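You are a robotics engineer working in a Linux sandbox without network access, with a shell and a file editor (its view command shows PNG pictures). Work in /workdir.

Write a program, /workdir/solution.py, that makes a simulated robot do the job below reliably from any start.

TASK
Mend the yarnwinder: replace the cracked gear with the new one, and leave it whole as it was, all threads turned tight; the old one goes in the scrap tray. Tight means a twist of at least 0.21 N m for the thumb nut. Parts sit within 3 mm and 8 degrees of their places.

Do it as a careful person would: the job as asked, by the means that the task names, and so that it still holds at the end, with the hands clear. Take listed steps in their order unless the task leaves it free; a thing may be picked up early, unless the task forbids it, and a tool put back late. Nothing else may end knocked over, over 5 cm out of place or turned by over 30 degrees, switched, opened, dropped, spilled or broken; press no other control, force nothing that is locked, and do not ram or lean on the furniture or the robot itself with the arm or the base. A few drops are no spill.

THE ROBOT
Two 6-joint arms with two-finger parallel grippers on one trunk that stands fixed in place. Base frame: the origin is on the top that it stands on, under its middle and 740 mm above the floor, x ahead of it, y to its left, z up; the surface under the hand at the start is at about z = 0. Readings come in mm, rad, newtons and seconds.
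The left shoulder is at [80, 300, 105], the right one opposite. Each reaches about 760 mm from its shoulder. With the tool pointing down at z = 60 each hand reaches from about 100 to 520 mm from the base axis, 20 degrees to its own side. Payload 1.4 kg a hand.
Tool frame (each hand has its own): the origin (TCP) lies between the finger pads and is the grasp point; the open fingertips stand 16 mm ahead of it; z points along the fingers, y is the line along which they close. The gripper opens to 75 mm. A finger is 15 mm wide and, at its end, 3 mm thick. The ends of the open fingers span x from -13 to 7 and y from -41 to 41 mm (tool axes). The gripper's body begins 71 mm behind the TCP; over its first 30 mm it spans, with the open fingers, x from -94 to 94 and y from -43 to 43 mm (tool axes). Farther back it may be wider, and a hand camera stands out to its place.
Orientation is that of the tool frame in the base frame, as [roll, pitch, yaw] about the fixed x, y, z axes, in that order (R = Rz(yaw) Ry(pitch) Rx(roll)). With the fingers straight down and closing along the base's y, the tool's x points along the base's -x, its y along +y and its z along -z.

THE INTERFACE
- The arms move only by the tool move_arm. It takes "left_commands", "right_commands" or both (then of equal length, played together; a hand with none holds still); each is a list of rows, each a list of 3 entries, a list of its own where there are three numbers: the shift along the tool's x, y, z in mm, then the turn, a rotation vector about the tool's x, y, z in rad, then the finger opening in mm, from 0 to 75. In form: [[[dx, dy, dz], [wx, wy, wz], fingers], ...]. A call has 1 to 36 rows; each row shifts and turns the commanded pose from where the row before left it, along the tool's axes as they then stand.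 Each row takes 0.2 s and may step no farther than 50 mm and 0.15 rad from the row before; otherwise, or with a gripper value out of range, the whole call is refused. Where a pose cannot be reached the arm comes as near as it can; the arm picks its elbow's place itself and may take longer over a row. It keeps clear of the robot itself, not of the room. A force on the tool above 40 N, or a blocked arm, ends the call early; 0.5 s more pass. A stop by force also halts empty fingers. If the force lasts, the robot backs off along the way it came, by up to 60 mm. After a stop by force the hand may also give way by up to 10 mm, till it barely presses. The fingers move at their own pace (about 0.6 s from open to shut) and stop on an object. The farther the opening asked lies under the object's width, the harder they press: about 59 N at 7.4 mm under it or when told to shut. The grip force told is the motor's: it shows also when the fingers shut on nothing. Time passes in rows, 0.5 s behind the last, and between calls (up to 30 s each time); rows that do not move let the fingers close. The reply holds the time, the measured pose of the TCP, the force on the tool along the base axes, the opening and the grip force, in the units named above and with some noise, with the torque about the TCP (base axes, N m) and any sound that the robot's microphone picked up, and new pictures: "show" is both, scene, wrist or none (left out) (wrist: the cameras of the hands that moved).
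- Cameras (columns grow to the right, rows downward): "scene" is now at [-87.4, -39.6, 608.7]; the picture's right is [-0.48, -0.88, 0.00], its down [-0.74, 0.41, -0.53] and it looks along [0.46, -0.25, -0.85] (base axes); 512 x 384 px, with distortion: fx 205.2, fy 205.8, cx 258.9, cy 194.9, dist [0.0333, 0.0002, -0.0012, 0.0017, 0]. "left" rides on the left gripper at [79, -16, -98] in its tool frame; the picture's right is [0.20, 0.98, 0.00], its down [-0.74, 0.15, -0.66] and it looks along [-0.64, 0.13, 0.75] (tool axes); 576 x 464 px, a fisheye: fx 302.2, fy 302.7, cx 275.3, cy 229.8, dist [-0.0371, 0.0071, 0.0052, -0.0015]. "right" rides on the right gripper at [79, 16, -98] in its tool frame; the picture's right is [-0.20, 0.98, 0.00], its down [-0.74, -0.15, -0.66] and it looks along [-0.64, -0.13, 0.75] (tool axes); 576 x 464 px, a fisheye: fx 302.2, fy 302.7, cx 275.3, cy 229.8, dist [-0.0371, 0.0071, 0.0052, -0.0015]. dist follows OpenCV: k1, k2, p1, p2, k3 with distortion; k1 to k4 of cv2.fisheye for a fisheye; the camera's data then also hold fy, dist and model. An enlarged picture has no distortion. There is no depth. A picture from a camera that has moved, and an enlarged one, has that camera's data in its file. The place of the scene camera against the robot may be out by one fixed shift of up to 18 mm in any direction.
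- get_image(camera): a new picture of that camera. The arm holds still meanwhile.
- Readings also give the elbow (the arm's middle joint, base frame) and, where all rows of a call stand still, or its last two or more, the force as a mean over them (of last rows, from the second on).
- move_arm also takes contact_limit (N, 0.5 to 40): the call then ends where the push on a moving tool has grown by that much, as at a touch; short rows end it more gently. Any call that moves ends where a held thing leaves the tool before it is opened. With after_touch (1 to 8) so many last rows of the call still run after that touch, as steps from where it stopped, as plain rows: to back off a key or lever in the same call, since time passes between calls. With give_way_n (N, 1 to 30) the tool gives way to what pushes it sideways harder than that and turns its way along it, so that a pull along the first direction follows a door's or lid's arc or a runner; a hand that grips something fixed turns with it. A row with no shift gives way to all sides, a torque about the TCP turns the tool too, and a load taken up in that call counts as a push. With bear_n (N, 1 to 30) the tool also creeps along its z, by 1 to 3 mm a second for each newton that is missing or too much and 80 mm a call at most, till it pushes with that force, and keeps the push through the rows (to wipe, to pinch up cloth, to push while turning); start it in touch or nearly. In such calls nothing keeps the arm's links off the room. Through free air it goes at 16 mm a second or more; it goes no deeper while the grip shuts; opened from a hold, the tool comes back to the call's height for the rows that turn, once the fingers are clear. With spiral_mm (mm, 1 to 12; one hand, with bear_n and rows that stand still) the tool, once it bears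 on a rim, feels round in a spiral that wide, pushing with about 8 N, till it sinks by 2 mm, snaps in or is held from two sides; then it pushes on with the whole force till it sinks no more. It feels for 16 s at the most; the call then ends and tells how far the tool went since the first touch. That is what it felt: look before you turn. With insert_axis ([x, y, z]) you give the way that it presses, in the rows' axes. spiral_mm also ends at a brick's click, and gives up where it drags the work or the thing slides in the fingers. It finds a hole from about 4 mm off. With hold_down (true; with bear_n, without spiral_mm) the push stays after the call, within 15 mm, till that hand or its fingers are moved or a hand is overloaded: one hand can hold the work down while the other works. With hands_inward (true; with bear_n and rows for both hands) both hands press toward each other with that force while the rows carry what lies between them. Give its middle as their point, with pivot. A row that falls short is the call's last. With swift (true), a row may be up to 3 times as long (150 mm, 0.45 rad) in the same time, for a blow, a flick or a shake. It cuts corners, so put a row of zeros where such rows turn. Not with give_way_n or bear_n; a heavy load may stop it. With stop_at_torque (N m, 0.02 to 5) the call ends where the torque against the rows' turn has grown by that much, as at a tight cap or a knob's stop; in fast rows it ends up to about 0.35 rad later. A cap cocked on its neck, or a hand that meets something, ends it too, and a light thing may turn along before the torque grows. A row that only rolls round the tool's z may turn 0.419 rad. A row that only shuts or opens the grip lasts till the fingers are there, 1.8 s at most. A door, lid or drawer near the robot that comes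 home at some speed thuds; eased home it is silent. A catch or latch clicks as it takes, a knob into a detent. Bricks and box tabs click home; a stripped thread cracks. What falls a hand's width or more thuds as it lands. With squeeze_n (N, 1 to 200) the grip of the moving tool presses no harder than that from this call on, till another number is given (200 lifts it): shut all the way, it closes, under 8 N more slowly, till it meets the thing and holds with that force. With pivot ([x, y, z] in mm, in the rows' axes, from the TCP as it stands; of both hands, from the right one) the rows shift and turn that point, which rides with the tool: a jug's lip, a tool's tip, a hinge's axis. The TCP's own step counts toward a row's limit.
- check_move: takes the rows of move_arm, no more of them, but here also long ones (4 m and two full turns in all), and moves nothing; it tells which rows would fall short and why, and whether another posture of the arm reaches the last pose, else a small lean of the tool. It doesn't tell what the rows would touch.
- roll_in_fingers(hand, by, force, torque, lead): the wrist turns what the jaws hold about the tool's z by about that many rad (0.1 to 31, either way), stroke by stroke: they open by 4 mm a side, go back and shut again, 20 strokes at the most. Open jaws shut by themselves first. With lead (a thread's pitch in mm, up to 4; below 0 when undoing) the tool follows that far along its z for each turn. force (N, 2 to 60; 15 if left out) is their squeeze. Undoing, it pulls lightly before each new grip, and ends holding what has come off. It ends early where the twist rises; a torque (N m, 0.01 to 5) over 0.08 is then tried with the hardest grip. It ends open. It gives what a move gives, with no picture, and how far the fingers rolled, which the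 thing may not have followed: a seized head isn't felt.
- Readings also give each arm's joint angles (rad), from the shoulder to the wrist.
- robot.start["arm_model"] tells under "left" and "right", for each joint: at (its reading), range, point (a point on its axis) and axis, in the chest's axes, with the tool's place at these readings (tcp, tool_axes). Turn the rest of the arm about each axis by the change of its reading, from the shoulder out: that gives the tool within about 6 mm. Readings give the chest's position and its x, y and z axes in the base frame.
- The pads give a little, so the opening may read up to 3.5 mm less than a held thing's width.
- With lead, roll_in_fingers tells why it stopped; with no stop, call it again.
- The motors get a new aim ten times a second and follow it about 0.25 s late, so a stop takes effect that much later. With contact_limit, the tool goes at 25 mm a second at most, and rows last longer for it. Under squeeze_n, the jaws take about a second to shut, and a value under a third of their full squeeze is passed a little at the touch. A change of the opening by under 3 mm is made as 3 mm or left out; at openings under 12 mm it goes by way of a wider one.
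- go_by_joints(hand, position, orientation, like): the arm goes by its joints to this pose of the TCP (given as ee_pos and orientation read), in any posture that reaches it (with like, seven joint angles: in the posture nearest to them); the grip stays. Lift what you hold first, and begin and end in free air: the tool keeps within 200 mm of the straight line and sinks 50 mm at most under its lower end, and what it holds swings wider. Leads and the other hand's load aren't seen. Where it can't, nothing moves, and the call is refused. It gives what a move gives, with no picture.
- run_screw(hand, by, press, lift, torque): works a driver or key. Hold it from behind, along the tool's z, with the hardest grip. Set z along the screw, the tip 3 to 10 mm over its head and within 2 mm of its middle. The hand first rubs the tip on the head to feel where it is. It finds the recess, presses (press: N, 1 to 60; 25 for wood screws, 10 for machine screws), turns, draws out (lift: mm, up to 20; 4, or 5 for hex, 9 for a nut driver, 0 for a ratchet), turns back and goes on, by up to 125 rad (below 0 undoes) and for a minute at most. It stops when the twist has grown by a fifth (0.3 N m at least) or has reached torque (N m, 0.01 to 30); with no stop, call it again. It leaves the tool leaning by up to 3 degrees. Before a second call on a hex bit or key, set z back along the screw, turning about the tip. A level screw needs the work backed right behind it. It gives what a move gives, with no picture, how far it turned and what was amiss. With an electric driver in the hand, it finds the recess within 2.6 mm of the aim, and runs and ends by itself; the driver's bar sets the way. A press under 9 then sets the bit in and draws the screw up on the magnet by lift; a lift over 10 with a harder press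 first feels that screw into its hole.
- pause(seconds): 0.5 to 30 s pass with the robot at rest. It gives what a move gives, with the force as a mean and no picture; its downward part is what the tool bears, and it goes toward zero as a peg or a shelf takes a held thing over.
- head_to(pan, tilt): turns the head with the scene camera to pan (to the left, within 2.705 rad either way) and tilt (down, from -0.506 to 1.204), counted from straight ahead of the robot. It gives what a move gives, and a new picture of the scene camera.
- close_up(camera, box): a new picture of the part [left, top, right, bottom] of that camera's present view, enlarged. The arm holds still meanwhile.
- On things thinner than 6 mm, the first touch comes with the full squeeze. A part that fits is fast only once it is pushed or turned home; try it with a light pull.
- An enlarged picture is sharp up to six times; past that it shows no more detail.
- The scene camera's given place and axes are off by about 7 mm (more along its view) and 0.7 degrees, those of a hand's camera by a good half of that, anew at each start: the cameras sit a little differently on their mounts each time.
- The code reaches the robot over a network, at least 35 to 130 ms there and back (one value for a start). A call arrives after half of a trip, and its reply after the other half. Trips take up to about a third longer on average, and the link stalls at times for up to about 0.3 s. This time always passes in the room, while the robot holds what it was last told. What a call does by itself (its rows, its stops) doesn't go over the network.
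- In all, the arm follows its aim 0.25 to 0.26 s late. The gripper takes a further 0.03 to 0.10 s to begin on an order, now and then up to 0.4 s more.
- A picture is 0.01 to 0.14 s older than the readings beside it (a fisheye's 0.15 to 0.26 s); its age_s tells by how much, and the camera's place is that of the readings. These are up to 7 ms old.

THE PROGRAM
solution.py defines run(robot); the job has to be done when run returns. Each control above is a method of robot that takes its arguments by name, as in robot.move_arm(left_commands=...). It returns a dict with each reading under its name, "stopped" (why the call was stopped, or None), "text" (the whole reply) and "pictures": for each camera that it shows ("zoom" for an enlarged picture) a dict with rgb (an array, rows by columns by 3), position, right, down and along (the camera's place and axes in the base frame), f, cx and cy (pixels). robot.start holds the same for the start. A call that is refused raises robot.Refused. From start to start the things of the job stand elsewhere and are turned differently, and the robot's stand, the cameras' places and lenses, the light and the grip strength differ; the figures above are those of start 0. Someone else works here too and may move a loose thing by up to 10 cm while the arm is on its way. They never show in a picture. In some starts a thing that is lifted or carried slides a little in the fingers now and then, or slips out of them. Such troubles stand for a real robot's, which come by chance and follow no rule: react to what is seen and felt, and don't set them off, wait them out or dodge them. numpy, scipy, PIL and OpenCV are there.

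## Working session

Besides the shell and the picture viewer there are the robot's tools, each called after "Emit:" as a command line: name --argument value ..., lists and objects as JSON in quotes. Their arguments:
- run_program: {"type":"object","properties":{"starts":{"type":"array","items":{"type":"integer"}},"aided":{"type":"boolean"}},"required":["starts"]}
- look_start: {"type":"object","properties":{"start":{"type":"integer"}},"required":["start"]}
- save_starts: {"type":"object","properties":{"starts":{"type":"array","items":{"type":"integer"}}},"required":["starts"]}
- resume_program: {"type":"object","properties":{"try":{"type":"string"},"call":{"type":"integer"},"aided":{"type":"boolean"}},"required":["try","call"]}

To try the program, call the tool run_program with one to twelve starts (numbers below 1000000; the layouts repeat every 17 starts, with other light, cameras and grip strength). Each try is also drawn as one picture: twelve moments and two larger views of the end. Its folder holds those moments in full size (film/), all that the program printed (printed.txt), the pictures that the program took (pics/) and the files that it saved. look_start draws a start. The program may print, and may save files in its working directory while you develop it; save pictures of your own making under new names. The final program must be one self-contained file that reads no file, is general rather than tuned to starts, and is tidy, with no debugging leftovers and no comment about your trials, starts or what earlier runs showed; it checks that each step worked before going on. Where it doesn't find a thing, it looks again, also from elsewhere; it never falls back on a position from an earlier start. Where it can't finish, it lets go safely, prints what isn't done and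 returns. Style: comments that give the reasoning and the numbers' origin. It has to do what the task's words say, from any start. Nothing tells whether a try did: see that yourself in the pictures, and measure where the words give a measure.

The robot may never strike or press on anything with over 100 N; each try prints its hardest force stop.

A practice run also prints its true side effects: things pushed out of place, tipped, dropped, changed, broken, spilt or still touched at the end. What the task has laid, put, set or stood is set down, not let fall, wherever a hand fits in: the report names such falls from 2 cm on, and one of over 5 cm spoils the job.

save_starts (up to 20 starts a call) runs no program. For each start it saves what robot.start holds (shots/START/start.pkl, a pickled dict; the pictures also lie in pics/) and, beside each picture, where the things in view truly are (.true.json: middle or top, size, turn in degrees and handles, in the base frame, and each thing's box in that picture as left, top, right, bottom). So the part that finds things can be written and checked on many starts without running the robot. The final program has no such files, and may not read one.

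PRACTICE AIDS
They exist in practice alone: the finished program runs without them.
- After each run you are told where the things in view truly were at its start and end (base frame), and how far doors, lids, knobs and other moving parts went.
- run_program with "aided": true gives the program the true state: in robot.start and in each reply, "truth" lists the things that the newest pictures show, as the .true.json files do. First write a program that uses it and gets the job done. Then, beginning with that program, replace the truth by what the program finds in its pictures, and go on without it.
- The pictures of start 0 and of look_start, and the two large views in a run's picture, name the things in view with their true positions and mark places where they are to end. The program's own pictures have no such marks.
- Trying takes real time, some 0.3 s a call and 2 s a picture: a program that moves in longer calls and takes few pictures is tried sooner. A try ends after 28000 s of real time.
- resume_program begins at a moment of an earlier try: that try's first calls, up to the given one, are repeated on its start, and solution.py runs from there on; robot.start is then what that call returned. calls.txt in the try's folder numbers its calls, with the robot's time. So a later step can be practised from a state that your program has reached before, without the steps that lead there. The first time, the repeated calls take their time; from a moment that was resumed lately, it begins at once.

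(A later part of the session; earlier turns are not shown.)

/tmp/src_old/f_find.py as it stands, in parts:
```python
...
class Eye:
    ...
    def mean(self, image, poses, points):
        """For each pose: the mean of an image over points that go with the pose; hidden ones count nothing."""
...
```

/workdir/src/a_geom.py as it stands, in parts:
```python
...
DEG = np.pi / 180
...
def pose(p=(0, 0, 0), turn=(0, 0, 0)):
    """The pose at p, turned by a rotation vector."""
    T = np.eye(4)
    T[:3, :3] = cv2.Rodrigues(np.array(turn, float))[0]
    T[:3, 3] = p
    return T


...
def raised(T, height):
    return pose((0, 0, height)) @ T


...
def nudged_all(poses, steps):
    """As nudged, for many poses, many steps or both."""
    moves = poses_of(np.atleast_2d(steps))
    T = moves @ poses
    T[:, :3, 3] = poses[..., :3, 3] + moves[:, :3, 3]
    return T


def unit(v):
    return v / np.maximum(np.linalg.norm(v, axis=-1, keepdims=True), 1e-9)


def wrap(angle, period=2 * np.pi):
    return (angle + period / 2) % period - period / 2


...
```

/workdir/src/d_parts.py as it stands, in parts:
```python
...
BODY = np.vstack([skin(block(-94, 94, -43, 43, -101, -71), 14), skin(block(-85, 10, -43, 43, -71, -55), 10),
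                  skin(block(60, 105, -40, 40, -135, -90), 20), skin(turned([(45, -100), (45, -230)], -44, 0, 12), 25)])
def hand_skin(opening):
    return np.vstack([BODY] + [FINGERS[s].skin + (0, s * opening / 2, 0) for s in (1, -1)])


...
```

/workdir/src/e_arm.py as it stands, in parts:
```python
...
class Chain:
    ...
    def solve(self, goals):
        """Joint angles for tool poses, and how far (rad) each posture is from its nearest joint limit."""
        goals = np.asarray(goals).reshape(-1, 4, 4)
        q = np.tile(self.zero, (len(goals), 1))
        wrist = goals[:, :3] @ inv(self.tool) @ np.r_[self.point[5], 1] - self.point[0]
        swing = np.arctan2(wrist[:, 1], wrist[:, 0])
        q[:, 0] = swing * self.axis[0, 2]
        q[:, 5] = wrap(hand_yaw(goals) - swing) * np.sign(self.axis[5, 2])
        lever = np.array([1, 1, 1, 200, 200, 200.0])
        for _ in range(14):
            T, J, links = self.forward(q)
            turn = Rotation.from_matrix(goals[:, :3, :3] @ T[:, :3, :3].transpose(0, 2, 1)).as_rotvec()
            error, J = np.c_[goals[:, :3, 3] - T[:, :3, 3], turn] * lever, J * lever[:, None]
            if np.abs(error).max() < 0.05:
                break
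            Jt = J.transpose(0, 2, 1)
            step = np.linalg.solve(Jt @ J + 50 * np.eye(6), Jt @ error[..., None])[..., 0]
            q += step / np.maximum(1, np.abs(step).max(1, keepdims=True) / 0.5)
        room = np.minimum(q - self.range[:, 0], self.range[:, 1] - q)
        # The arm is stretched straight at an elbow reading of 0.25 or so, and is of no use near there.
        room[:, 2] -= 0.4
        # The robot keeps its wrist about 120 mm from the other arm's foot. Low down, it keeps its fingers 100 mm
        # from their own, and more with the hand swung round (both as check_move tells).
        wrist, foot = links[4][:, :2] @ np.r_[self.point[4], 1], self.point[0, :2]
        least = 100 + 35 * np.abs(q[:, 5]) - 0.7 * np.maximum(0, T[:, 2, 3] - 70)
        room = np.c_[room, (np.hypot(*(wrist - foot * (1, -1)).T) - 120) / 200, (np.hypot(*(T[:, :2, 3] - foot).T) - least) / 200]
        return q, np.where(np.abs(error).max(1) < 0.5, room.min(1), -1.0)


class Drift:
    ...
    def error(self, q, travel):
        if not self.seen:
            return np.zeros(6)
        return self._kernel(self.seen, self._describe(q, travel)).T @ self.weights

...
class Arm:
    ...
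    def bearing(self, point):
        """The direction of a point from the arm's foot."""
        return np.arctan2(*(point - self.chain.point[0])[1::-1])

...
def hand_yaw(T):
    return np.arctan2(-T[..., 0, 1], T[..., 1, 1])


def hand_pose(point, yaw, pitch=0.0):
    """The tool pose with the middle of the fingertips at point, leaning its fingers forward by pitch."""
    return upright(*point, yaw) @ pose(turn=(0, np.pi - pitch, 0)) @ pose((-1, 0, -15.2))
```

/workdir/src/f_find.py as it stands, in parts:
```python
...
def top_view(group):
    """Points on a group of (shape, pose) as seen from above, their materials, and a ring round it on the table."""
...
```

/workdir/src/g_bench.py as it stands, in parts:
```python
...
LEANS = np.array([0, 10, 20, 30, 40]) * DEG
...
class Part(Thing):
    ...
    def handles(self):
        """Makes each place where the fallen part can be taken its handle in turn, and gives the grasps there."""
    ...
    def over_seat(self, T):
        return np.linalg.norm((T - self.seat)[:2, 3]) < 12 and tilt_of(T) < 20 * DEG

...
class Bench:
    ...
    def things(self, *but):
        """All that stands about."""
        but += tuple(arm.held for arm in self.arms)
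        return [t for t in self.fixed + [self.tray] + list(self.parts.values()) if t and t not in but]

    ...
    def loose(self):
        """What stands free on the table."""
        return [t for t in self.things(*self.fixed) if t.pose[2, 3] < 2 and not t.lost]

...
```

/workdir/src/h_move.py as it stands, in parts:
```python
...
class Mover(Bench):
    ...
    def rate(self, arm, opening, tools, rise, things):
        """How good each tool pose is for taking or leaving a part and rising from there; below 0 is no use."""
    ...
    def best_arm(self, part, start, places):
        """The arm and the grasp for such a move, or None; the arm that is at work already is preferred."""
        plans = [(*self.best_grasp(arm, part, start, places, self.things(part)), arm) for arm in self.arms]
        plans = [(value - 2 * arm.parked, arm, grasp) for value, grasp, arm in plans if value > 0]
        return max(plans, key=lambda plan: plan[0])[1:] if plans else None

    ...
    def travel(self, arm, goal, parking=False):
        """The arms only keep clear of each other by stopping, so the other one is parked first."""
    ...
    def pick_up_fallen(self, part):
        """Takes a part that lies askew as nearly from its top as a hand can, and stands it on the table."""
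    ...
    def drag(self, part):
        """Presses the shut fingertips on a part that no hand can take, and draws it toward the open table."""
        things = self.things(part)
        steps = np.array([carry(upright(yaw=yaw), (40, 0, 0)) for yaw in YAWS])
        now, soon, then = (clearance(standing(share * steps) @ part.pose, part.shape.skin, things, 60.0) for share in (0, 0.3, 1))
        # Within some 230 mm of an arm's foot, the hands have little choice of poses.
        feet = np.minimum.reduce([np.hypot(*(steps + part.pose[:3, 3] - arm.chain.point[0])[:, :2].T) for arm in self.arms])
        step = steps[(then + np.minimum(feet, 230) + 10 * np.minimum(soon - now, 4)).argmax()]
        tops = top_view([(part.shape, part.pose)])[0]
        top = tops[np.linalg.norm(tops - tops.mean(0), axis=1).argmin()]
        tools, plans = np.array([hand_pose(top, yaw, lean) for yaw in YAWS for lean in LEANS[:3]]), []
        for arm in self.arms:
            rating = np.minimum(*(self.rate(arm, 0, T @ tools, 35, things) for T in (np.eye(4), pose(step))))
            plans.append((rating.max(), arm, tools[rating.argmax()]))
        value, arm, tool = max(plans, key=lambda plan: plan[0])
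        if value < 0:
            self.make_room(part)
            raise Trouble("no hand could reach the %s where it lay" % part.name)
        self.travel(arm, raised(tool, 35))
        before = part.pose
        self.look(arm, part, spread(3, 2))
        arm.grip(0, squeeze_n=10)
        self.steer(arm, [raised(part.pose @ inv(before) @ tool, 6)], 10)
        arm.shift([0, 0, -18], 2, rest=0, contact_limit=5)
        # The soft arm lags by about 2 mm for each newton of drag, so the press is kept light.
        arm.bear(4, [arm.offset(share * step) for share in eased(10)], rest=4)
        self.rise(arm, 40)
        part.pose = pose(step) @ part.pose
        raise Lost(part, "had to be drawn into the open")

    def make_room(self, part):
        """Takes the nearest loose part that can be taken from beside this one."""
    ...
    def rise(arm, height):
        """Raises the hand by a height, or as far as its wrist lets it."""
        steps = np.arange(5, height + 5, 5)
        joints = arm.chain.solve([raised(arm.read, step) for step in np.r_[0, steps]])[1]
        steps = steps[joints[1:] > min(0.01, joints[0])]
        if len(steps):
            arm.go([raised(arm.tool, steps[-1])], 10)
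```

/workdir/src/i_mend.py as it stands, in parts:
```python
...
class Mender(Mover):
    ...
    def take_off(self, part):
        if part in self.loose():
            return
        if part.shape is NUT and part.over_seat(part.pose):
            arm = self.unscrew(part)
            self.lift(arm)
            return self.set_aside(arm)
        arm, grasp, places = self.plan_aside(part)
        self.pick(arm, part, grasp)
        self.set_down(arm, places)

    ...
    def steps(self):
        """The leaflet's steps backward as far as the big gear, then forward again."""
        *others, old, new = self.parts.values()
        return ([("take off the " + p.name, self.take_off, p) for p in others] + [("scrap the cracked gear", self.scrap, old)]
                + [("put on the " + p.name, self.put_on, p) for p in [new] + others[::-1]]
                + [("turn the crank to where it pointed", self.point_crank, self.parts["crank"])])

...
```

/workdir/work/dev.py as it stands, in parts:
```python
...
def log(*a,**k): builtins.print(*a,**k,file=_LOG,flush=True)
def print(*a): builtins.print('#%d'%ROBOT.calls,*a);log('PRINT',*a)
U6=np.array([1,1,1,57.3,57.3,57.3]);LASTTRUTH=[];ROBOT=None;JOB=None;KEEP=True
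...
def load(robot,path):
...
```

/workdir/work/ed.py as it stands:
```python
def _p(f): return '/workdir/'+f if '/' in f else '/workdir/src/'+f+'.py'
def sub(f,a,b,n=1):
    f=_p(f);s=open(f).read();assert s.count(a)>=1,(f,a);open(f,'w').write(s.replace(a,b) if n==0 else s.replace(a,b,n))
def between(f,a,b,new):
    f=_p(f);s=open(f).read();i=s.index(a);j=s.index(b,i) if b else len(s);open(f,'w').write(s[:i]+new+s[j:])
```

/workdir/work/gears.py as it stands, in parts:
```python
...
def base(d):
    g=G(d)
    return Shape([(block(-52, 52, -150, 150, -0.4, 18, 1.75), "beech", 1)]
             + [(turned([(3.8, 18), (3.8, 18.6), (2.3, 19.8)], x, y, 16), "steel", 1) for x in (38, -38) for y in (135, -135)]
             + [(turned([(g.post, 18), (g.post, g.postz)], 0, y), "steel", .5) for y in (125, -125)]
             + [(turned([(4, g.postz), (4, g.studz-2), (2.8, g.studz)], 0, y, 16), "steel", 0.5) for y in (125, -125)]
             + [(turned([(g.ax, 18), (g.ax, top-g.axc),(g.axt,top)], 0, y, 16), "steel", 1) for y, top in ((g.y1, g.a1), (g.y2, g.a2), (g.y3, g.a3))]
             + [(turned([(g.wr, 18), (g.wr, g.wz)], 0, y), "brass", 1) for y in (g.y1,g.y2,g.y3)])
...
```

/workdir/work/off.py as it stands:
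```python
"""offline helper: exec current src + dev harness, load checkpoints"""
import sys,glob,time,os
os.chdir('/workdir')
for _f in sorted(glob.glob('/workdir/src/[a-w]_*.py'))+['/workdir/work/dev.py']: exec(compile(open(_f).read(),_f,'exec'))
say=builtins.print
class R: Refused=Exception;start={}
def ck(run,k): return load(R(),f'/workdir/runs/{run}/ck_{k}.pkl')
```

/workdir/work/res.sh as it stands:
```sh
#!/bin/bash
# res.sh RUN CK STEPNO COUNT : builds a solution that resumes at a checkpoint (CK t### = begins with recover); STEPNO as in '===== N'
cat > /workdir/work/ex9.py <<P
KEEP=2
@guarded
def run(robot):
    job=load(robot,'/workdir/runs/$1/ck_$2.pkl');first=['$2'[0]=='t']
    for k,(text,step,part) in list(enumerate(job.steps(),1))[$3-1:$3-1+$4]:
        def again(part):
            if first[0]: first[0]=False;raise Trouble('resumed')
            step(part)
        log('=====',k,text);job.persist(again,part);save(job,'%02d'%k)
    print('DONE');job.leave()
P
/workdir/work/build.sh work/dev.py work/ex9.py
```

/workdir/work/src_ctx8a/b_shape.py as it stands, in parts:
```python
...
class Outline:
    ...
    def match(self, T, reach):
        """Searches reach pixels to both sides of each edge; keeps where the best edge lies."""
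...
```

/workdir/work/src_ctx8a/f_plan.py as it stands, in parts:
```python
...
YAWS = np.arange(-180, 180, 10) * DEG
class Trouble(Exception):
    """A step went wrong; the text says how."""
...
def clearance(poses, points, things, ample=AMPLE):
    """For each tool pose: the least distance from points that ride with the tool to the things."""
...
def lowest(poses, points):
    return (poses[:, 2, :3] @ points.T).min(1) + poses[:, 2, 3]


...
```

```bash
cd /workdir; cat > /tmp/e.py <<'EOF'
exec(open('/workdir/work/ed.py').read())
between('e_arm','        # The robot keeps its wrist about 120','        return q, np.where','''        # As check_move tells, the robot keeps its wrist 120 mm from the other arm's foot, the middle of its hand
        # 128 mm and its camera 62 mm from both feet; above the feet it lets the last two come nearer.
        feet, above = self.point[0, :2] * [(1, 1), (1, -1)], 0.7 * np.maximum(0, T[:, 2, 3:] - 70)
        for points, least in ((links[4] @ np.r_[self.point[4], 1], (0, 120)), (T @ (-40, 0, -30, 1), 128 - above),
                              (T @ (98, 0, -99, 1), 62 - above)):
            room = np.c_[room, (np.linalg.norm(points[:, None, :2] - feet, axis=2) - least) / 200]
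''')
sub('h_move','for yaw in YAWS for lean in LEANS[:3]]), []','for yaw in YAWS for lean in np.r_[-LEANS, LEANS[1:3]]]), []')
sub('i_mend','''            if part in self.loose():
                if not self.best_arm(part, part.pose, part.pose[None]):
                    self.drag(part)
            elif not (part.seated or part.scrapped or part.over_seat(part.pose)):
                self.pick_up_fallen(part)
''','''            placed = part.seated or part.scrapped or part.over_seat(part.pose)
            if not (placed or part in self.loose() and self.best_arm(part, part.pose, part.pose[None])):
                self.pick_up_fallen(part)
''')
EOF
python3 /tmp/e.py; sed -n 55,68p src/e_arm.py; cat > /tmp/t.py <<'EOF'
exec(open('/workdir/work/off.py').read())
job=ck('035_start65','t244')
allo=pickle.load(open('runs/036_start34/map.pkl','rb'))+[o+('right',) for o in pickle.load(open('runs/030_start34/map.pkl','rb'))[0]]
for side in ('right','left'):
    arm=job.arms[side=='left'];out=[o for o in allo if o[3]==side and 'joint' not in o[2]]
    T=np.array([o[0] for o in out]);ok=np.array(['every row' in o[2] for o in out]);m=arm.chain.solve(T)[1]>0.04
    say(side,len(ok),'false ok',(m&~ok).sum(),'false bad',(~m&ok).sum(),'true ok',(m&ok).sum())
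p=job.parts['right nut']
for grasps in p.handles():
    grasps = grasps[(p.pose @ grasps)[:, 2, 2] < -np.cos(55 * DEG)]
    for arm in job.arms:
        r=job.rate(arm,p.wide,p.pose@grasps,p.rise(p.pose),job.things(p));say(arm.side,(r>0).sum(),r.max())
EOF
python3 /tmp/t.py
```

```text
            q += step / np.maximum(1, np.abs(step).max(1, keepdims=True) / 0.5)
        room = np.minimum(q - self.range[:, 0], self.range[:, 1] - q)
        # The arm is stretched straight at an elbow reading of 0.25 or so, and is of no use near there.
        room[:, 2] -= 0.4
        # As check_move tells, the robot keeps its wrist 120 mm from the other arm's foot, the middle of its hand
        # 128 mm and its camera 62 mm from both feet; above the feet it lets the last two come nearer.
        feet, above = self.point[0, :2] * [(1, 1), (1, -1)], 0.7 * np.maximum(0, T[:, 2, 3:] - 70)
        for points, least in ((links[4] @ np.r_[self.point[4], 1], (0, 120)), (T @ (-40, 0, -30, 1), 128 - above),
                              (T @ (98, 0, -99, 1), 62 - above)):
            room = np.c_[room, (np.linalg.norm(points[:, None, :2] - feet, axis=2) - least) / 200]
        return q, np.where(np.abs(error).max(1) < 0.5, room.min(1), -1.0)


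class Drift:
right 1388 false ok 134 false bad 94 true ok 913
left 350 false ok 31 false bad 34 true ok 178
right 0 -1.0
left 0 -1.0
```

```bash
cd /workdir; cat > /tmp/t.py <<'EOF'
exec(open('/workdir/work/off.py').read())
job=ck('035_start65','t244');p=job.parts['right nut'];arm=job.arms[0];T=p.pose
g=next(p.handles());tools=T@g;tools=tools[(tools[:,2,2]<-np.cos(55*DEG))&(np.abs(wrap(hand_yaw(tools)-arm.bearing(T[:3,3])))<25*DEG)]
err=arm.drift.error(arm.chain.solve(tools[0])[0][0],np.inf);say(err*U6)
pts=hand_skin(p.wide)
for t in tools:
    q,j=arm.chain.solve(nudged_all(np.array([t,raised(t,40)]),-err))
    lean=np.arcsin(np.dot(t[:2,2],unit(t[:2,3]-arm.chain.point[0,:2])))/DEG
    if lean<-5: say('yaw %d lean %d'%(hand_yaw(t)/DEG,lean),j.round(2),q[0].round(2),clearance(t[None],pts,job.things(p)).round(),lowest(t[None],pts).round(1),lowest(t[None],BODY).round())
EOF
python3 /tmp/t.py
```

```text
[21.31 -5.55 -0.59 -1.41  2.01  2.3 ]
yaw 52 lean -46 [0.14 0.09] [ 0.84  0.51  2.16  1.29  1.61 -0.02] [-8.] [-17.] [-17.]
yaw 42 lean -49 [0.14 0.09] [0.73 0.51 2.16 1.29 1.55 0.02] [-9.] [-17.] [-17.]
yaw 32 lean -49 [0.13 0.09] [0.62 0.51 2.17 1.29 1.5  0.06] [-9.] [-17.1] [-17.]
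yaw 22 lean -48 [0.12 0.1 ] [0.51 0.5  2.19 1.28 1.45 0.09] [-9.] [-17.2] [-17.]
yaw 12 lean -45 [0.11 0.11] [0.4  0.49 2.21 1.26 1.4  0.13] [-9.] [-17.2] [-17.]
yaw 52 lean -37 [0.14 0.14] [ 0.84  0.33  2.24  1.23  1.6  -0.03] [-7.] [2.] [5.]
yaw 42 lean -39 [0.14 0.14] [0.74 0.33 2.24 1.23 1.56 0.02] [-7.] [2.] [4.]
yaw 32 lean -39 [0.14 0.14] [0.63 0.32 2.25 1.22 1.51 0.07] [-7.] [2.] [4.]
yaw 22 lean -39 [0.13 0.13] [0.52 0.31 2.26 1.21 1.46 0.12] [-9.] [2.] [4.]
yaw 12 lean -37 [0.12 0.12] [0.41 0.3  2.29 1.2  1.42 0.17] [-9.] [2.] [4.]
yaw 52 lean -28 [0.01 0.01] [ 0.84  0.14  2.34  1.15  1.6  -0.04] [-3.] [2.5] [23.]
yaw 42 lean -29 [0.01 0.01] [0.74 0.14 2.34 1.15 1.56 0.03] [-5.] [2.5] [23.]
yaw 32 lean -29 [0.02 0.02] [0.64 0.13 2.34 1.15 1.52 0.09] [-5.] [2.5] [23.]
yaw 22 lean -29 [0.03 0.03] [0.54 0.12 2.36 1.14 1.48 0.15] [-5.] [2.5] [23.]
yaw 12 lean -27 [0.04 0.04] [0.43 0.1  2.38 1.13 1.44 0.21] [-5.] [2.5] [23.]
yaw 52 lean -18 [-0.11 -0.11] [ 0.83 -0.07  2.43  1.08  1.6  -0.05] [-16.] [3.1] [42.]
yaw 42 lean -19 [-0.11 -0.11] [ 0.74 -0.07  2.43  1.08  1.56  0.03] [-12.] [3.1] [42.]
yaw 32 lean -19 [-0.1 -0.1] [ 0.65 -0.07  2.44  1.08  1.53  0.11] [-11.] [3.1] [42.]
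yaw 22 lean -19 [-0.07 -0.07] [ 0.56 -0.09  2.45  1.08  1.5   0.18] [-13.] [3.1] [42.]
yaw 12 lean -18 [-0.03 -0.03] [ 0.47 -0.1   2.47  1.07  1.47  0.26] [-20.] [3.1] [42.]
yaw 52 lean -9 [-0.22 -0.22] [ 0.82 -0.29  2.53  1.03  1.59 -0.06] [-37.] [3.7] [59.]
yaw 42 lean -9 [-0.23 -0.23] [ 0.75 -0.29  2.53  1.03  1.57  0.04] [-33.] [3.7] [59.]
yaw 32 lean -9 [-0.18 -0.18] [ 0.67 -0.29  2.53  1.03  1.55  0.13] [-33.] [3.7] [59.]
yaw 22 lean -9 [-0.12 -0.12] [ 0.59 -0.3   2.54  1.03  1.53  0.23] [-34.] [3.7] [59.]
yaw 12 lean -9 [-0.05 -0.05] [ 0.51 -0.32  2.55  1.03  1.51  0.32] [-42.] [3.7] [59.]
```

```bash
cd /workdir; cat > /tmp/t.py <<'EOF'
exec(open('/workdir/work/off.py').read())
job=ck('035_start65','t244');p=job.parts['right nut'];arm=job.arms[0];T=p.pose
top=T[:3,3];pts=hand_skin(0)
err=arm.drift.error(arm.chain.solve(hand_pose(top,0.5,-0.5))[0][0],np.inf)
for out in (0,7):
 for lean in (-40,-35,-30,-25,-20):
    tools=np.array([hand_pose(top+out*unit((top-arm.chain.point[0])*(1,1,0)),yaw*DEG,lean*DEG) for yaw in range(-30,111,10)])
    say(out,lean,arm.chain.solve(nudged_all(tools,-err))[1].round(2));say('     ',clearance(tools,pts,job.things(p)).round(),job.rate(arm,0,tools,35,job.things(p)).round())
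EOF
python3 /tmp/t.py
```

```text
0 -40 [-0.    0.03  0.07  0.09  0.12  0.13  0.14  0.15  0.15  0.14  0.13  0.11  0.09  0.06  0.03]
      [-4. -6. -6. -5. -6. -5. -4. -8. -4. -4.  2. 14. 10.  7.  3.] [-1. -1. -1. -1. -1. -1. -1. -1. -1. -1. -1. 23. 20. 16. -1.]
0 -35 [-0.01  0.03  0.06  0.09  0.1   0.09  0.09  0.08  0.08  0.08  0.09  0.09  0.09  0.06  0.03]
      [-4. -5. -5. -5. -5. -5. -5. -6. -4.  5.  8.  5.  2.  3.  6.] [-1. -1. -1. -1. -1. -1. -1. -1. -1. 18. 20. -1. -1. -1. -1.]
0 -30 [-0.01  0.02  0.05  0.07  0.05  0.04  0.03  0.02  0.02  0.02  0.03  0.05  0.06  0.05  0.02]
      [-4. -4. -4. -4. -4. -4. -4. -5. -4.  6. -1. -4. -4. -0.  6.] [-1. -1. -1. -1. -1. -1. -1. -1. -1. -1. -1. -1. -1. -1. -1.]
0 -25 [-0.02  0.02  0.05  0.05  0.02 -0.01 -0.03 -0.04 -0.05 -0.04 -0.02  0.    0.03  0.05  0.01]
      [ -5.  -7. -11. -11.  -7.  -3.  -3.  -0.  -0.  -6. -11. -12.  -8.  -1.   6.] [-1. -1. -1. -1. -1. -1. -1. -1. -1. -1. -1. -1. -1. -1. -1.]
0 -20 [-0.03  0.01  0.04  0.03 -0.01 -0.05 -0.08 -0.1  -0.11 -0.09 -0.06 -0.03  0.02  0.04  0.01]
      [ -3.  -9. -17. -20. -19. -12. -10.  -9. -12. -18. -20. -18. -10.  -1.   6.] [-1. -1. -1. -1. -1. -1. -1. -1. -1. -1. -1. -1. -1. -1. -1.]
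7 -40 [0.03 0.07 0.1  0.13 0.15 0.17 0.18 0.18 0.18 0.18 0.16 0.15 0.12 0.09 0.06]
      [-5. -5. -6. -6. -8. -5. -5. -5. -4. -4. -0. 14. 16. 14.  5.] [-1. -1. -1. -1. -1. -1. -1. -1. -1. -1. -1. 25. 23. 21. 13.]
7 -35 [0.03 0.06 0.1  0.12 0.13 0.12 0.12 0.12 0.12 0.12 0.12 0.13 0.12 0.09 0.06]
      [-5. -6. -7. -7. -7. -7. -5. -9. -4.  0.  5. 12.  9.  9. 12.] [-1. -1. -1. -1. -1. -1. -1. -1. -1. -1. 20. 26. 22. 21. 21.]
7 -30 [0.02 0.06 0.09 0.11 0.09 0.07 0.06 0.05 0.05 0.06 0.07 0.08 0.1  0.08 0.05]
      [-5. -7. -4. -5. -8. -7. -4. -7. -4.  2.  6.  3.  3.  7. 12.] [-1. -1. -1. -1. -1. -1. -1. -1. -1. -1. 18. -1. -1. 18. 21.]
7 -25 [ 0.01  0.05  0.08  0.08  0.05  0.02  0.   -0.01 -0.01 -0.    0.01  0.04  0.07  0.08  0.04]
      [-5. -5. -5. -5. -3. -3. -3. -4.  3.  0. -4. -5. -1.  5. 12.] [-1. -1. -1. -1. -1. -1. -1. -1. -1. -1. -1. -1. -1. 17. 22.]
7 -20 [ 0.01  0.04  0.07  0.06  0.02 -0.02 -0.05 -0.07 -0.07 -0.06 -0.03  0.01  0.05  0.07  0.04]
      [ -3.  -3. -10. -14. -12.  -6.  -3.  -3.  -5. -12. -14. -11.  -4.   5.  13.] [-1. -1. -1. -1. -1. -1. -1. -1. -1. -1. -1. -1. -1. 18. -1.]
```

```bash
cd /workdir; cat > /tmp/e.py <<'EOF'
exec(open('/workdir/work/ed.py').read())
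between('h_move','        step = steps[(then + np.minimum','        self.travel(arm, raised(tool, 35))','''        tops = top_view([(part.shape, part.pose)])[0]
        top = tops[np.linalg.norm(tops - tops.mean(0), axis=1).argmin()]
        tools = np.array([hand_pose(top, yaw, lean) for yaw in YAWS for lean in np.r_[-LEANS, LEANS[1:3]]])
        for step in steps[np.argsort(-then - np.minimum(feet, 230) - 10 * np.minimum(soon - now, 4))[:12]]:
            rating = np.array([np.minimum(*(self.rate(arm, 0, T @ tools, 35, things) for T in (np.eye(4), pose(step))))
                               for arm in self.arms])
            if rating.max() > 0:
                break
        else:
            self.make_room(part)
            raise Trouble("no hand could reach the %s where it lay" % part.name)
        arm, tool = self.arms[rating.max(1).argmax()], tools[rating.max(0).argmax()]
''')
EOF
python3 /tmp/e.py; sed -n '/def drag/,/def make_room/p' src/h_move.py; work/res.sh 035_start65 t222 5 1
```

```text
    def drag(self, part):
        """Presses the shut fingertips on a part that no hand can take, and draws it toward the open table."""
        things = self.things(part)
        steps = np.array([carry(upright(yaw=yaw), (40, 0, 0)) for yaw in YAWS])
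        now, soon, then = (clearance(standing(share * steps) @ part.pose, part.shape.skin, things, 60.0) for share in (0, 0.3, 1))
        # Within some 230 mm of an arm's foot, the hands have little choice of poses.
        feet = np.minimum.reduce([np.hypot(*(steps + part.pose[:3, 3] - arm.chain.point[0])[:, :2].T) for arm in self.arms])
        tops = top_view([(part.shape, part.pose)])[0]
        top = tops[np.linalg.norm(tops - tops.mean(0), axis=1).argmin()]
        tools = np.array([hand_pose(top, yaw, lean) for yaw in YAWS for lean in np.r_[-LEANS, LEANS[1:3]]])
        for step in steps[np.argsort(-then - np.minimum(feet, 230) - 10 * np.minimum(soon - now, 4))[:12]]:
            rating = np.array([np.minimum(*(self.rate(arm, 0, T @ tools, 35, things) for T in (np.eye(4), pose(step))))
                               for arm in self.arms])
            if rating.max() > 0:
                break
        else:
            self.make_room(part)
            raise Trouble("no hand could reach the %s where it lay" % part.name)
        arm, tool = self.arms[rating.max(1).argmax()], tools[rating.max(0).argmax()]
        self.travel(arm, raised(tool, 35))
        before = part.pose
        self.look(arm, part, spread(3, 2))
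        arm.grip(0, squeeze_n=10)
        self.steer(arm, [raised(part.pose @ inv(before) @ tool, 6)], 10)
        arm.shift([0, 0, -18], 2, rest=0, contact_limit=5)
        # The soft arm lags by about 2 mm for each newton of drag, so the press is kept light.
        arm.bear(4, [arm.offset(share * step) for share in eased(10)], rest=4)
        self.rise(arm, 40)
        part.pose = pose(step) @ part.pose
        raise Lost(part, "had to be drawn into the open")

    def make_room(self, part):
```

Emit:
resume_program --try "035_start65" --call 222 --aided true

```text
start 65: the program ran to its end; ended at 531 s after 52 calls; force stops 0; side effects: none; picture: runs/037_start65/film.png
truly, at the start (base frame, mm): new gear middle [234.0, 170.0, 32.0], turned 84.0 degrees; double gear middle [270.0, -130.0, 38.0], turned -90.0 degrees; bridge bar middle [270.0, -130.0, 62.0], turned -90.0 degrees; crank middle [253.0, -78.0, 91.0], turned -90.0 degrees; yarn cone middle [270.0, -175.0, 112.0], turned -90.0 degrees; thumb nut middle [270.0, -5.0, 74.0], turned -90.0 degrees; thumb nut middle [270.0, -255.0, 74.0], turned -90.0 degrees; axle cap middle [270.0, -78.0, 93.0], turned -90.0 degrees; cracked gear middle [270.0, -78.0, 52.0], turned -90.0 degrees; scrap top [310.0, -500.0, 4.0], turned -90.0 degrees; leaflet middle [485.0, -81.0, 133.0], turned -86.0 degrees; scrap tray middle [310.0, -500.0, 14.0], turned -90.0 degrees
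truly, at the end (base frame, mm): new gear middle [234.0, 170.0, 32.0], turned 84.0 degrees; double gear middle [270.0, -130.0, 38.0], turned -90.0 degrees; cone pinion middle [270.0, -175.0, 52.0], turned -90.0 degrees; bridge bar middle [270.0, -130.0, 62.0], turned -90.0 degrees; crank middle [194.0, 72.0, 22.0], turned -91.0 degrees; yarn cone middle [278.0, -384.0, 43.0], turned -163.0 degrees; thumb nut middle [110.0, 75.0, 8.0], turned -15.0 degrees; thumb nut middle [134.0, -237.0, 8.0], turned 173.0 degrees; axle cap middle [267.0, 72.0, 8.0], turned -90.0 degrees; cracked gear middle [271.0, -78.0, 52.0], turned -90.0 degrees; scrap top [310.0, -500.0, 4.0], turned -90.0 degrees; scrap tray middle [310.0, -500.0, 14.0], turned -90.0 degrees; leaflet middle [485.0, -81.0, 133.0], turned -86.0 degrees
#226 Setback: resumed.
#249 Setback: the right arm did not get there: out of reach.
#252 Setback: the right arm did not get there: out of reach.
#255 Setback: the right arm did not get there: out of reach.
#257 Setback: no hand could reach the right nut where it lay.
#259 Setback: no hand could reach the right nut where it lay.
#262 Setback: the right arm did not get there: out of reach.
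#265 Setback: the right arm did not get there: out of reach.
#268 Setback: the right arm did not get there: out of reach.
#270 Setback: no hand could reach the right nut where it lay.
#272 Setback: no hand could reach the right nut where it lay.
#274 Setback: no hand could reach the right nut where it lay.
#274 FAILED Trouble('a step has failed 12 times')
```

```bash
cd /workdir; cut -c1-230 runs/037_start65/log.txt | grep -v "fit[0-9]\|checkpoint" | sed -n 10,36p
```

```text
      #244 right nut at [ 152.1 -236.9   15.3] est-true [-0.4 -0.8 -0.2] yaw -10.1/-97 tilt 179.8/180
   travel     #245 t473 l [ 142.9 -141.5  125.7] yaw -90 lean 19 r-c [-0.6  1.3 -1.7  0.5  0.2 -0.4] F [ 0.  1. -1.] Mz -0.06 w 75.0
      #247 right nut at [ 152.1 -237.1   15. ] est-true [-0.3 -1.  -0.5] yaw 39.6/-97 tilt 179.4/180
   FOUND right nut [ 152.1 -237.1   15.2] est-true [-0.3 -1.  -0.3] yaw 39.6/-97 tilt 179.4/180
   travel     #248 t480 l [196.1 464.8 153.8] yaw 51 lean 10 r-c [-1.7 -1.  -0.6 -0.1  0.1  0.3] F [-1. -2. -2.] Mz 0.04 w 75.0
      [249 move_arm] right hand out of reach, approached as far as the arm can: row 28 (row 28: the arm would meet the robot's body; short by 19.0 mm and 0.052 rad)
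PRINT Setback: the right arm did not get there: out of reach.
   TROUBLE    #249 t487 r [ 173.6 -231.3   73.2] yaw 87 lean 36 r-c [0. 0. 0. 0. 0. 0.] F [ 1. -1.  2.] Mz 0.04 w 74.4
      [252 move_arm] right hand out of reach, approached as far as the arm can: row 3 (row 3: the arm would meet the robot's body; short by 16.0 mm and 0.017 rad)
PRINT Setback: the right arm did not get there: out of reach.
   TROUBLE    #252 t492 r [ 162.5 -230.1   83.2] yaw 89 lean 39 r-c [0. 0. 0. 0. 0. 0.] F [ 2. -0.  0.] Mz 0.04 w 74.4
      [255 move_arm] right hand out of reach, approached as far as the arm can: row 3 (row 3: the arm would meet the robot's body; short by 14.0 mm and 0.017 rad)
PRINT Setback: the right arm did not get there: out of reach.
   TROUBLE    #255 t497 r [ 156.3 -230.7   84.3] yaw 90 lean 39 r-c [0. 0. 0. 0. 0. 0.] F [ 1. -1.  1.] Mz 0.03 w 74.4
PRINT Setback: no hand could reach the right nut where it lay.
   TROUBLE    #257 t500 r [ 156.7 -228.6   93.7] yaw 90 lean 39 r-c [ 0.2  0.8 -2.1  0.3 -0.1 -0.1] F [ 1.  0. -2.] Mz 0.05 w 74.4
PRINT Setback: no hand could reach the right nut where it lay.
   TROUBLE    #259 t504 r [ 157.1 -227.2   97.2] yaw 90 lean 39 r-c [ 0.1  0.6 -0.7  0.1 -0.   0. ] F [ 1. -0. -2.] Mz 0.08 w 74.4
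      [262 move_arm] right hand out of reach, approached as far as the arm can: row 3 (row 3: the arm would meet the robot's body; short by 14.0 mm and 0.0 rad)
PRINT Setback: the right arm did not get there: out of reach.
   TROUBLE    #262 t510 r [ 154.8 -229.7   84.4] yaw 90 lean 40 r-c [0. 0. 0. 0. 0. 0.] F [ 2. -1.  2.] Mz 0.07 w 74.4
      [265 move_arm] right hand out of reach, approached as far as the arm can: row 2 (row 2: the arm would meet the robot's body; short by 4.0 mm and 0.0 rad)
PRINT Setback: the right arm did not get there: out of reach.
   TROUBLE    #265 t515 r [ 151.2 -230.2   84.5] yaw 90 lean 40 r-c [0. 0. 0. 0. 0. 0.] F [-0. -0.  2.] Mz 0.08 w 74.4
      [268 move_arm] right hand out of reach, approached as far as the arm can: row 2 (row 2: the arm would meet the robot's body; short by 5.0 mm and 0.0 rad)
PRINT Setback: the right arm did not get there: out of reach.
   TROUBLE    #268 t519 r [ 151.1 -229.5   84.5] yaw 90 lean 40 r-c [0. 0. 0. 0. 0. 0.] F [ 1. -0.  2.] Mz 0.05 w 74.4
```

```bash
cd /workdir; cat > /tmp/t.py <<'EOF'
exec(open('/workdir/work/off.py').read())
from scipy.optimize import differential_evolution
job=ck('035_start65','t244');arm=job.arms[0]
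allo=pickle.load(open('runs/036_start34/map.pkl','rb'))+[o+('right',) for o in pickle.load(open('runs/030_start34/map.pkl','rb'))[0]]
for side in ('right','left'):
  out=[o for o in allo if o[3]==side and ('every row' in o[2] or "robot's body" in o[2])]
  T=np.array([o[0] for o in out]);q=np.array([o[1] for o in out]);ok=np.array(['every row' in o[2] for o in out])
  say(len(ok),ok.mean())
  def d(P,L,H,W):
    return np.sqrt(np.maximum(0,np.abs(P[:,0]-60)-W)**2+np.maximum(0,np.abs(P[:,1]+300)-L)**2+np.maximum(0,P[:,2]-H)**2)
  def f(p,show=False):
    a=d(T@np.array([p[0],p[1],p[2],1.]),p[7],p[8],0)-p[3]
    b=d(T@np.array([p[4],0,p[5],1.]),p[9],p[10],p[11])-p[6]
    m=np.minimum(a,b)
    if show: say(p.round(1),'acc',((m>0)==ok).mean(),'false ok',((m>8)&~ok).sum(),'false bad',((m<0)&ok).sum())
    return np.log1p(np.exp(np.clip(-np.where(ok,1,-1)*m/4,-30,3.4))).mean()
  for seed in (0,1):
    r=differential_evolution(f,[(30,120),(-40,40),(-160,-40),(20,140),(-60,30),(-80,20),(30,150),(0,110),(0,250),(0,110),(0,150),(0,50)],seed=seed,maxiter=250,tol=1e-4)
    f(r.x,True)
EOF
python3 /tmp/t.py | sed 's/np.float64//g' | cut -c1-200
```

```text
1387 0.726027397260274
[ 81.4  21.1 -65.5  71.5 -36.5 -50.6 120.7   0.   92.6  53.1  65.8   0. ] acc 0.9264599855803893 false ok 30 false bad 38
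[ 81.5  21.2 -65.3  71.4 -36.4 -50.8 120.7   0.   92.7  53.   66.1   0. ] acc 0.9264599855803893 false ok 30 false bad 39
323 0.6563467492260062
[  69.3   36.9 -158.7   81.8   11.7   -7.8  104.7  110.    49.6   75.3    0.     0. ] acc 0.8854489164086687 false ok 19 false bad 12
[  74.9   32.2 -146.7   79.1   12.    -7.4  104.5  106.7   39.1   75.6    0.     0. ] acc 0.8854489164086687 false ok 19 false bad 12
```

```bash
cd /workdir; cat > /tmp/t.py <<'EOF'
exec(open('/workdir/work/off.py').read())
from scipy.optimize import differential_evolution
job=ck('035_start65','t244');arm=job.arms[0]
allo=pickle.load(open('runs/036_start34/map.pkl','rb'))+[o+('right',) for o in pickle.load(open('runs/030_start34/map.pkl','rb'))[0]]
out=[o for o in allo if ('every row' in o[2] or "robot's body" in o[2]) and (o[3]=='right' or o[1][0]<1.5)]
T=np.array([o[0] for o in out]);q=np.array([o[1] for o in out]);ok=np.array(['every row' in o[2] for o in out]);left=np.array([o[3]=='left' for o in out])
say(len(ok),ok.mean())
def d(P,L,H):
    return np.sqrt((P[:,0]-60)**2+np.maximum(0,np.abs(P[:,1]+300)-L)**2+np.maximum(0,P[:,2]-H)**2)
def f(p,show=False):
    a=d(T@np.array([p[0],0,p[2],1.]),0,p[8])-p[3]
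    b=d(T@np.array([p[4],0,p[5],1.]),p[7],p[1])-p[6]
    c=d(T@np.array([p[9],0,p[10],1.]),p[7],p[1])-p[11]
    m=np.minimum(np.minimum(a,b),c)
    if show:
        for s in (left,~left): say(p.round(1),'acc',((m>0)==ok)[s].mean().round(3),'false ok',((m>8)&~ok)[s].sum(),'false bad',((m<0)&ok)[s].sum())
    return np.log1p(np.exp(np.clip(-np.where(ok,1,-1)*m/4,-30,3.4))).mean()
for seed in (0,1):
    r=differential_evolution(f,[(30,120),(0,100),(-160,-40),(20,140),(-60,30),(-120,20),(30,150),(0,110),(0,250),(-40,60),(-60,20),(30,130)],seed=seed,maxiter=300,tol=1e-4)
    f(r.x,True)
EOF
python3 /tmp/t.py | sed 's/np.float64//g' | cut -c1-200
```

```text
1629 0.7378759975445058
[  81.8   68.1 -111.3  104.8  -21.3  -60.3  123.4   40.5   68.3   60.   -12.    40.4] acc 0.938 false ok 5 false bad 9
[  81.8   68.1 -111.3  104.8  -21.3  -60.3  123.4   40.5   68.3   60.   -12.    40.4] acc 0.895 false ok 29 false bad 69
[ 83.   69.2 -51.   69.2 -21.5 -60.3 120.7  45.   69.   -0.6  19.4  51.1] acc 0.926 false ok 6 false bad 11
[ 83.   69.2 -51.   69.2 -21.5 -60.3 120.7  45.   69.   -0.6  19.4  51.1] acc 0.894 false ok 37 false bad 64
```

```bash
cd /workdir; cat > /tmp/e.py <<'EOF'
exec(open('/workdir/work/ed.py').read())
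between('e_arm','        # As check_move tells, the robot keeps its wrist','        return q, np.where','''        # As check_move tells, the robot keeps its wrist, the middle of its hand and its camera so far from the arms' feet.
        feet = self.point[0] * np.array([(1, 1, 0), (1, -1, 0)])
        for points, extent, least in ((links[4] @ np.r_[self.point[4], 1], (0, 0, np.inf), (0, 120)),
                                      (T @ (-28, 0, -55, 1), (0, 50, 68), 115), (T @ (82, 0, -62, 1), (0, 0, 85), 66)):
            apart = np.maximum(0, np.abs(points[:, None, :3] - feet) - extent)
            room = np.c_[room, (np.linalg.norm(apart, axis=2) - least) / 200]
''')
EOF
python3 /tmp/e.py; cat > /tmp/t.py <<'EOF'
exec(open('/workdir/work/off.py').read())
job=ck('035_start65','t244')
allo=pickle.load(open('runs/036_start34/map.pkl','rb'))+[o+('right',) for o in pickle.load(open('runs/030_start34/map.pkl','rb'))[0]]
for side in ('right','left'):
    arm=job.arms[side=='left'];out=[o for o in allo if o[3]==side and 'joint' not in o[2]]
    T=np.array([o[0] for o in out]);ok=np.array(['every row' in o[2] for o in out]);m=arm.chain.solve(T)[1]>0.04
    say(side,len(ok),'false ok',(m&~ok).sum(),'false bad',(~m&ok).sum(),'true ok',(m&ok).sum())
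p=job.parts['right nut'];T=p.pose;top=T[:3,3];pts=hand_skin(0)
for arm in job.arms:
  for out in (0,9):
    for lean in range(-50,51,10):
        tools=np.array([hand_pose(top+out*unit((top-job.arms[0].chain.point[0])*(1,1,0)),yaw,lean*DEG) for yaw in YAWS])
        r=job.rate(arm,0,tools,35,job.things(p))
        if r.max()>0: say(arm.side,out,lean,YAWS[r>0]/DEG)
EOF
python3 /tmp/t.py
```

```text
right 1388 false ok 57 false bad 83 true ok 924
left 350 false ok 24 false bad 34 true ok 178
right 9 -40 [80.]
right 9 -30 [70.]
```

```bash
cd /workdir; cat > /tmp/t.py <<'EOF'
exec(open('/workdir/work/off.py').read())
import re
for r in sorted(glob.glob('runs/034_*')+glob.glob('runs/026_*')):
    run=r[5:]
    try: job=ck(run,'07')
    except Exception as e: say(run,'-');continue
    out=[]
    for p in job.parts.values():
        if p.pose[2,3]<2:
            x,y=p.pose[:2,3];d=np.hypot(x-60,max(0,abs(abs(y)-300)-50));out.append('%s(%d,%d)%s'%(p.name.split()[-1][:3],x,y,'*%d'%d if d<190 else ''))
    say(run[4:],job.base.pose[:2,3].round(),' '.join(out))
EOF
python3 /tmp/t.py; cat work/dry.py | head -50
```

```text
026_start24 -
start34 [ 266. -117.] con(141,-122)*151 cap(258,-359) cra(128,-35) nut(223,85) nut(188,-492) bar(163,146)*146 gea(175,-419)*134 gea(164,41)
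start37 [ 323. -180.] con(319,-406) cap(308,24) cra(225,2) nut(259,72) nut(224,-444)*189 bar(213,-204)*159 gea(114,-119)*142 gea(363,93)
start39 [303.  20.] con(295,-203) cap(115,72)*186 cra(119,145)*120 nut(294,228) nut(222,-156)*187 bar(200,36) gea(102,-83)*172 gea(392,257)
start42 [ 300. -134.] con(293,-359) cap(223,61) cra(116,-82)*177 nut(164,61) nut(223,-455) bar(188,-155)*159 gea(115,-142)*121 gea(303,138)
start43 [333. -79.] con(318,-311) cap(238,97) cra(153,-59) nut(331,131) nut(235,-456) bar(224,-97) gea(138,-145)*130 gea(207,218)*150
start44 [ 215. -139.] con(210,-358)*150 cap(118,-71)*187 cra(80,109)*142 nut(236,94) nut(136,-515)*182 bar(163,106)*177 gea(140,-444)*124 gea(86,-143)*110
start45 [218. -73.] con(93,-119)*134 cap(116,84)*175 cra(139,144)*131 nut(296,-274) nut(224,-314)*164 bar(321,11) gea(116,-504)*164 gea(232,152)
start46 [ 335. -241.] con(285,-468) cap(152,-168)*123 cra(214,-46) nut(213,26) nut(200,-505) bar(223,-240)*163 gea(104,-94)*161 gea(297,-13)
start48 [ 264. -124.] con(259,-347) cap(258,84) cra(80,-98)*153 nut(81,122)*129 nut(189,-504) bar(161,-120)*164 gea(163,96)*185 gea(229,176)*184
start49 [328. -31.] con(319,-251) cap(142,12) cra(202,154)*171 nut(319,179) nut(138,-83)*184 bar(221,-84) gea(104,95)*160 gea(379,290)
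start53 [328. -74.] con(320,-297) cap(140,-24) cra(140,-97)*172 nut(319,168) nut(248,-419) bar(226,-131) gea(139,60) gea(230,127)
034_start24 -
start54 [ 307. -194.] con(225,-419)*179 cap(295,13) cra(223,14) nut(259,72) nut(152,-491)*168 bar(188,-191)*140 gea(92,-120)*133 gea(348,79)
start55 [313. -27.] con(283,-251) cap(129,25) cra(131,97)*168 nut(308,287) nut(127,-71) bar(201,-58) gea(200,153)*170 gea(307,195)
start56 [304.  14.] con(223,-215)*167 cap(116,61) cra(295,215) nut(296,289) nut(115,-71)*187 bar(187,11) gea(80,129)*121 gea(394,250)
start57 [ 321. -173.] con(320,-397) cap(224,1) cra(319,36) nut(308,104) nut(236,-443) bar(211,-203)*158 gea(116,-120)*141 gea(211,116)
start59 [ 326. -139.] con(320,-360) cap(286,59) cra(223,61) nut(237,129) nut(248,-419) bar(212,-144)*185 gea(114,-121)*139 gea(327,133)
start60 [312. -84.] con(307,-310) cap(284,119) cra(115,-70)*187 nut(224,120) nut(237,-454) bar(201,-85) gea(127,111)*154 gea(184,212)*130
start61 [ 222. -119.] con(222,-347)*162 cap(236,81) cra(79,109)*142 nut(246,131) nut(152,-511)*185 bar(139,66) gea(80,-466)*118 gea(93,-125)*128
start62 [203. -70.] con(77,-119)*131 cap(103,108)*148 cra(139,156)*122 nut(272,225) nut(257,-276) bar(309,36) gea(113,-479)*140 gea(219,155)*185
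start63 [ 311. -240.] con(261,-468) cap(130,-144)*127 cra(128,-72) nut(189,-24) nut(163,-490)*174 bar(200,-217)*144 gea(174,-420)*134 gea(273,-13)
start64 [ 270. -136.] con(141,-122)*151 cap(202,47) cra(189,119)*184 nut(332,57) nut(284,-382) bar(256,215) gea(200,-381)*144 gea(123,38)
034_start65 -
"""dry.py STARTS : planning only, with a perfect fake robot"""
exec(open('/workdir/work/off.py').read())
import json
def print(*a): OUT.append(' '.join(map(str,a))[:110])
def log(*a,**k): pass
def save(*a): pass
def fsend(self,commands,rest=2,**o):
    for T in commands:
        if np.ndim(T): self.command=T.copy()
        elif T is not None: self.opening=T
    CLOCK[0]+=0.2*(len(commands)+rest)+0.6
    q,room=self.chain.solve(self.command)
    if room[0]<-0.02: OUT.append('LIMIT %s %.2f %s'%(self.side,room[0],traceback.extract_stack()[-4].name))
    self.travel+=self.length(self.command,self.read);self.read=self.command.copy();self.q=q[0];self.reply=dict(stopped=None,text='')
    self.width=self.opening if self.opening else WID[0];self.force=np.zeros(3)
    return 'stop_at_torque' not in o
Arm.send=fsend;WID=[0];Part.fills=lambda s,o:True
class Dry(Mender):
    def look(s,*a,**k): return True
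    def look_at_held(s,arm,close=True): arm.held.pose=arm.tool@arm.hold;return True
    def head_eye(s): pass
    def review(s,e): return False
    def check_table(s,a): pass
    def check_hold(s,a): pass
    def nut_height(s,arm,nut,h): return h
    def tighten(s,arm,t): return True
    def lower(s,arm,part,rests): arm.shift([0,0,part.seat[2,3]+rests-(arm.tool@arm.hold)[2,3]]);return True
    def travel(s,arm,goal,parking=False):
        if arm.held: CARRY.append((arm.held.name,arm.side[0]))
        t=time.time();Mender.travel(s,arm,goal,parking);TT.append(time.time()-t)
def setup(n,seed):
    r=R();r.start=pickle.load(open(f'shots/{n}/start.pkl','rb'));t=json.load(open(glob.glob(f'shots/{n}/pics/*scene.true.json')[0]));t=t if isinstance(t,list) else t['things']
    tr={x['name']:x for f in glob.glob(f'shots/{n}/pics/*.true.json') for x in (lambda t:t if isinstance(t,list) else t['things'])(json.load(open(f)))}
    global ROBOT,JOB
    ROBOT=Logged(r);job=JOB=Dry(ROBOT);rng=np.random.default_rng(seed*100+n);off=np.r_[rng.normal(0,10,2),0]
    W=upright(*(np.array(tr['bridge bar']['centre'])+off)[:2]);job.lay_out(W)
    L=tr['leaflet'];yaw=(L['yaw']+90)*DEG;job.fixed.append(Thing('leaflet',LEAFLET,upright(*(np.array(L['centre'])+off)[:2],0,yaw)@pose((-96,0,0))@LEAN))
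    job.tray=Thing('scrap tray',TRAY,W@upright(40,-370));old=job.parts['cracked gear']
    new=Part('new gear',NEW_GEAR,old.seat,old.width,old.low,old.entry);new.seated=False;new.pose=upright(*(np.array(NEW[n])+off[:2]));job.parts[new.name]=new
    for a in job.arms:
        q=a.chain.solve(hand_pose(W[:3,3]+70*UP,a.bearing(W[:3,3]),0.2))[0][0];T,J,_=a.chain.forward(q[None])
        a.drift.add(q,0,J[0]@rng.normal(0,1.8*DEG,6)*[.5,.5,.5,1,1,1]+np.r_[off,0,0,0],spread(0.3,0.1))
    return job
NEW=[(169,28),(86,111),(224,122),(360,94),(317,194),(411,258),(214,111),(165,120),(325,143),(193,217),(91,-135),(238,146),(282,-3),(126,46),(234,170),(377,291),(350,274)]
if __name__=='__main__':
  seed=int(sys.argv[1])
  for n in map(int,sys.argv[2:]):
    OUT=[];CLOCK=[0];CARRY=[];TT=[];t0=time.time();job=setup(n,seed);spots=[]
    try:
        for a in job.arms[::-1]: job.park(a)
```

```bash
cd /workdir; cat > /tmp/t.py <<'EOF'
import re,glob,numpy as np
def d(p): return np.hypot(p[0]-60,max(0,abs(abs(p[1])-300)-50))
for r in sorted(glob.glob('runs/0[12]9_*')+glob.glob('runs/023_*')+glob.glob('runs/034_*')+glob.glob('runs/026_*')):
    last={};step=''
    for l in open(r+'/log.txt'):
        if l.startswith('====='): step=l[6:40].strip()
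        m=re.match(r'\s+#(\d+) (?:spot )?(.*?) (at|by \w+: True) \[(.*?)\]',l)
        if m and 'NOT' not in l:
            n,p=m[2],np.array(m[4].split(),float)
            if n in last and last[n][0][2]<3 and abs(p[2])<3 and np.hypot(*(p-last[n][0])[:2])>25 and 'spot' in l and 'slipped' not in last.get('pr',''):
                say=print(r[5:],step,'|',n,last[n][0][:2].round(),'d%d'%d(last[n][0]),'->',p[:2].round(),'d%d'%d(p),'by %d'%np.hypot(*(p-last[n][0])[:2]))
            last[n]=(p,)
EOF
python3 /tmp/t.py
```

```text
019_start8 4 take off the right nut | yarn cone [ 321. -334.] d260 -> [ 241. -344.] d180 by 80
023_start17 12 put_on right nut | right nut [ 177. -499.] d189 -> [ 193. -576.] d262 by 79
023_start23 16 put_on yarn cone | yarn cone [ 308. -386.] d250 -> [ 341. -395.] d284 by 34
023_start33 10 put_on double gear | double gear [115.  36.] d221 -> [61. 95.] d154 by 80
026_start46 10 put_on double gear | double gear [105. -95.] d161 -> [  53. -117.] d133 by 56
026_start48 16 put_on yarn cone | yarn cone [ 259. -348.] d199 -> [ 190. -339.] d130 by 69
034_start55 10 put_on double gear | double gear [200. 153.] d170 -> [193. 235.] d133 by 82
034_start59 9 put_on new gear | yarn cone [ 320. -360.] d260 -> [ 388. -379.] d328 by 70
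034_start61 15 put_on axle cap | axle cap [236.  81.] d243 -> [103.  97.] d158 by 133
034_start63 11 put_on bridge bar | bridge bar [ 201. -218.] d144 -> [ 206. -280.] d146 by 62
```

```bash
cd /workdir; cat > /tmp/t.py <<'EOF'
exec(open('/workdir/work/off.py').read())
job=ck('035_start65','t244')
p=job.parts['right nut'];T=p.pose;top=T[:3,3];pts=hand_skin(0)
for arm in job.arms:
  for side in (-55,-45,-30,30,45,55):
    for lean in (-30,-15,0,15,30):
        tools=np.array([hand_pose(top,yaw,lean*DEG)@pose((0,0,15.2),(side*DEG,0,0))@pose((0,0,-15.2)) for yaw in YAWS])
        r=job.rate(arm,0,tools,35,job.things(p))
        if r.max()>0: say(arm.side,side,lean,YAWS[r>0]/DEG,r[r>0].round(),arm.chain.solve(tools[r.argmax()]))
EOF
python3 /tmp/t.py
```

```text
(no output)
```

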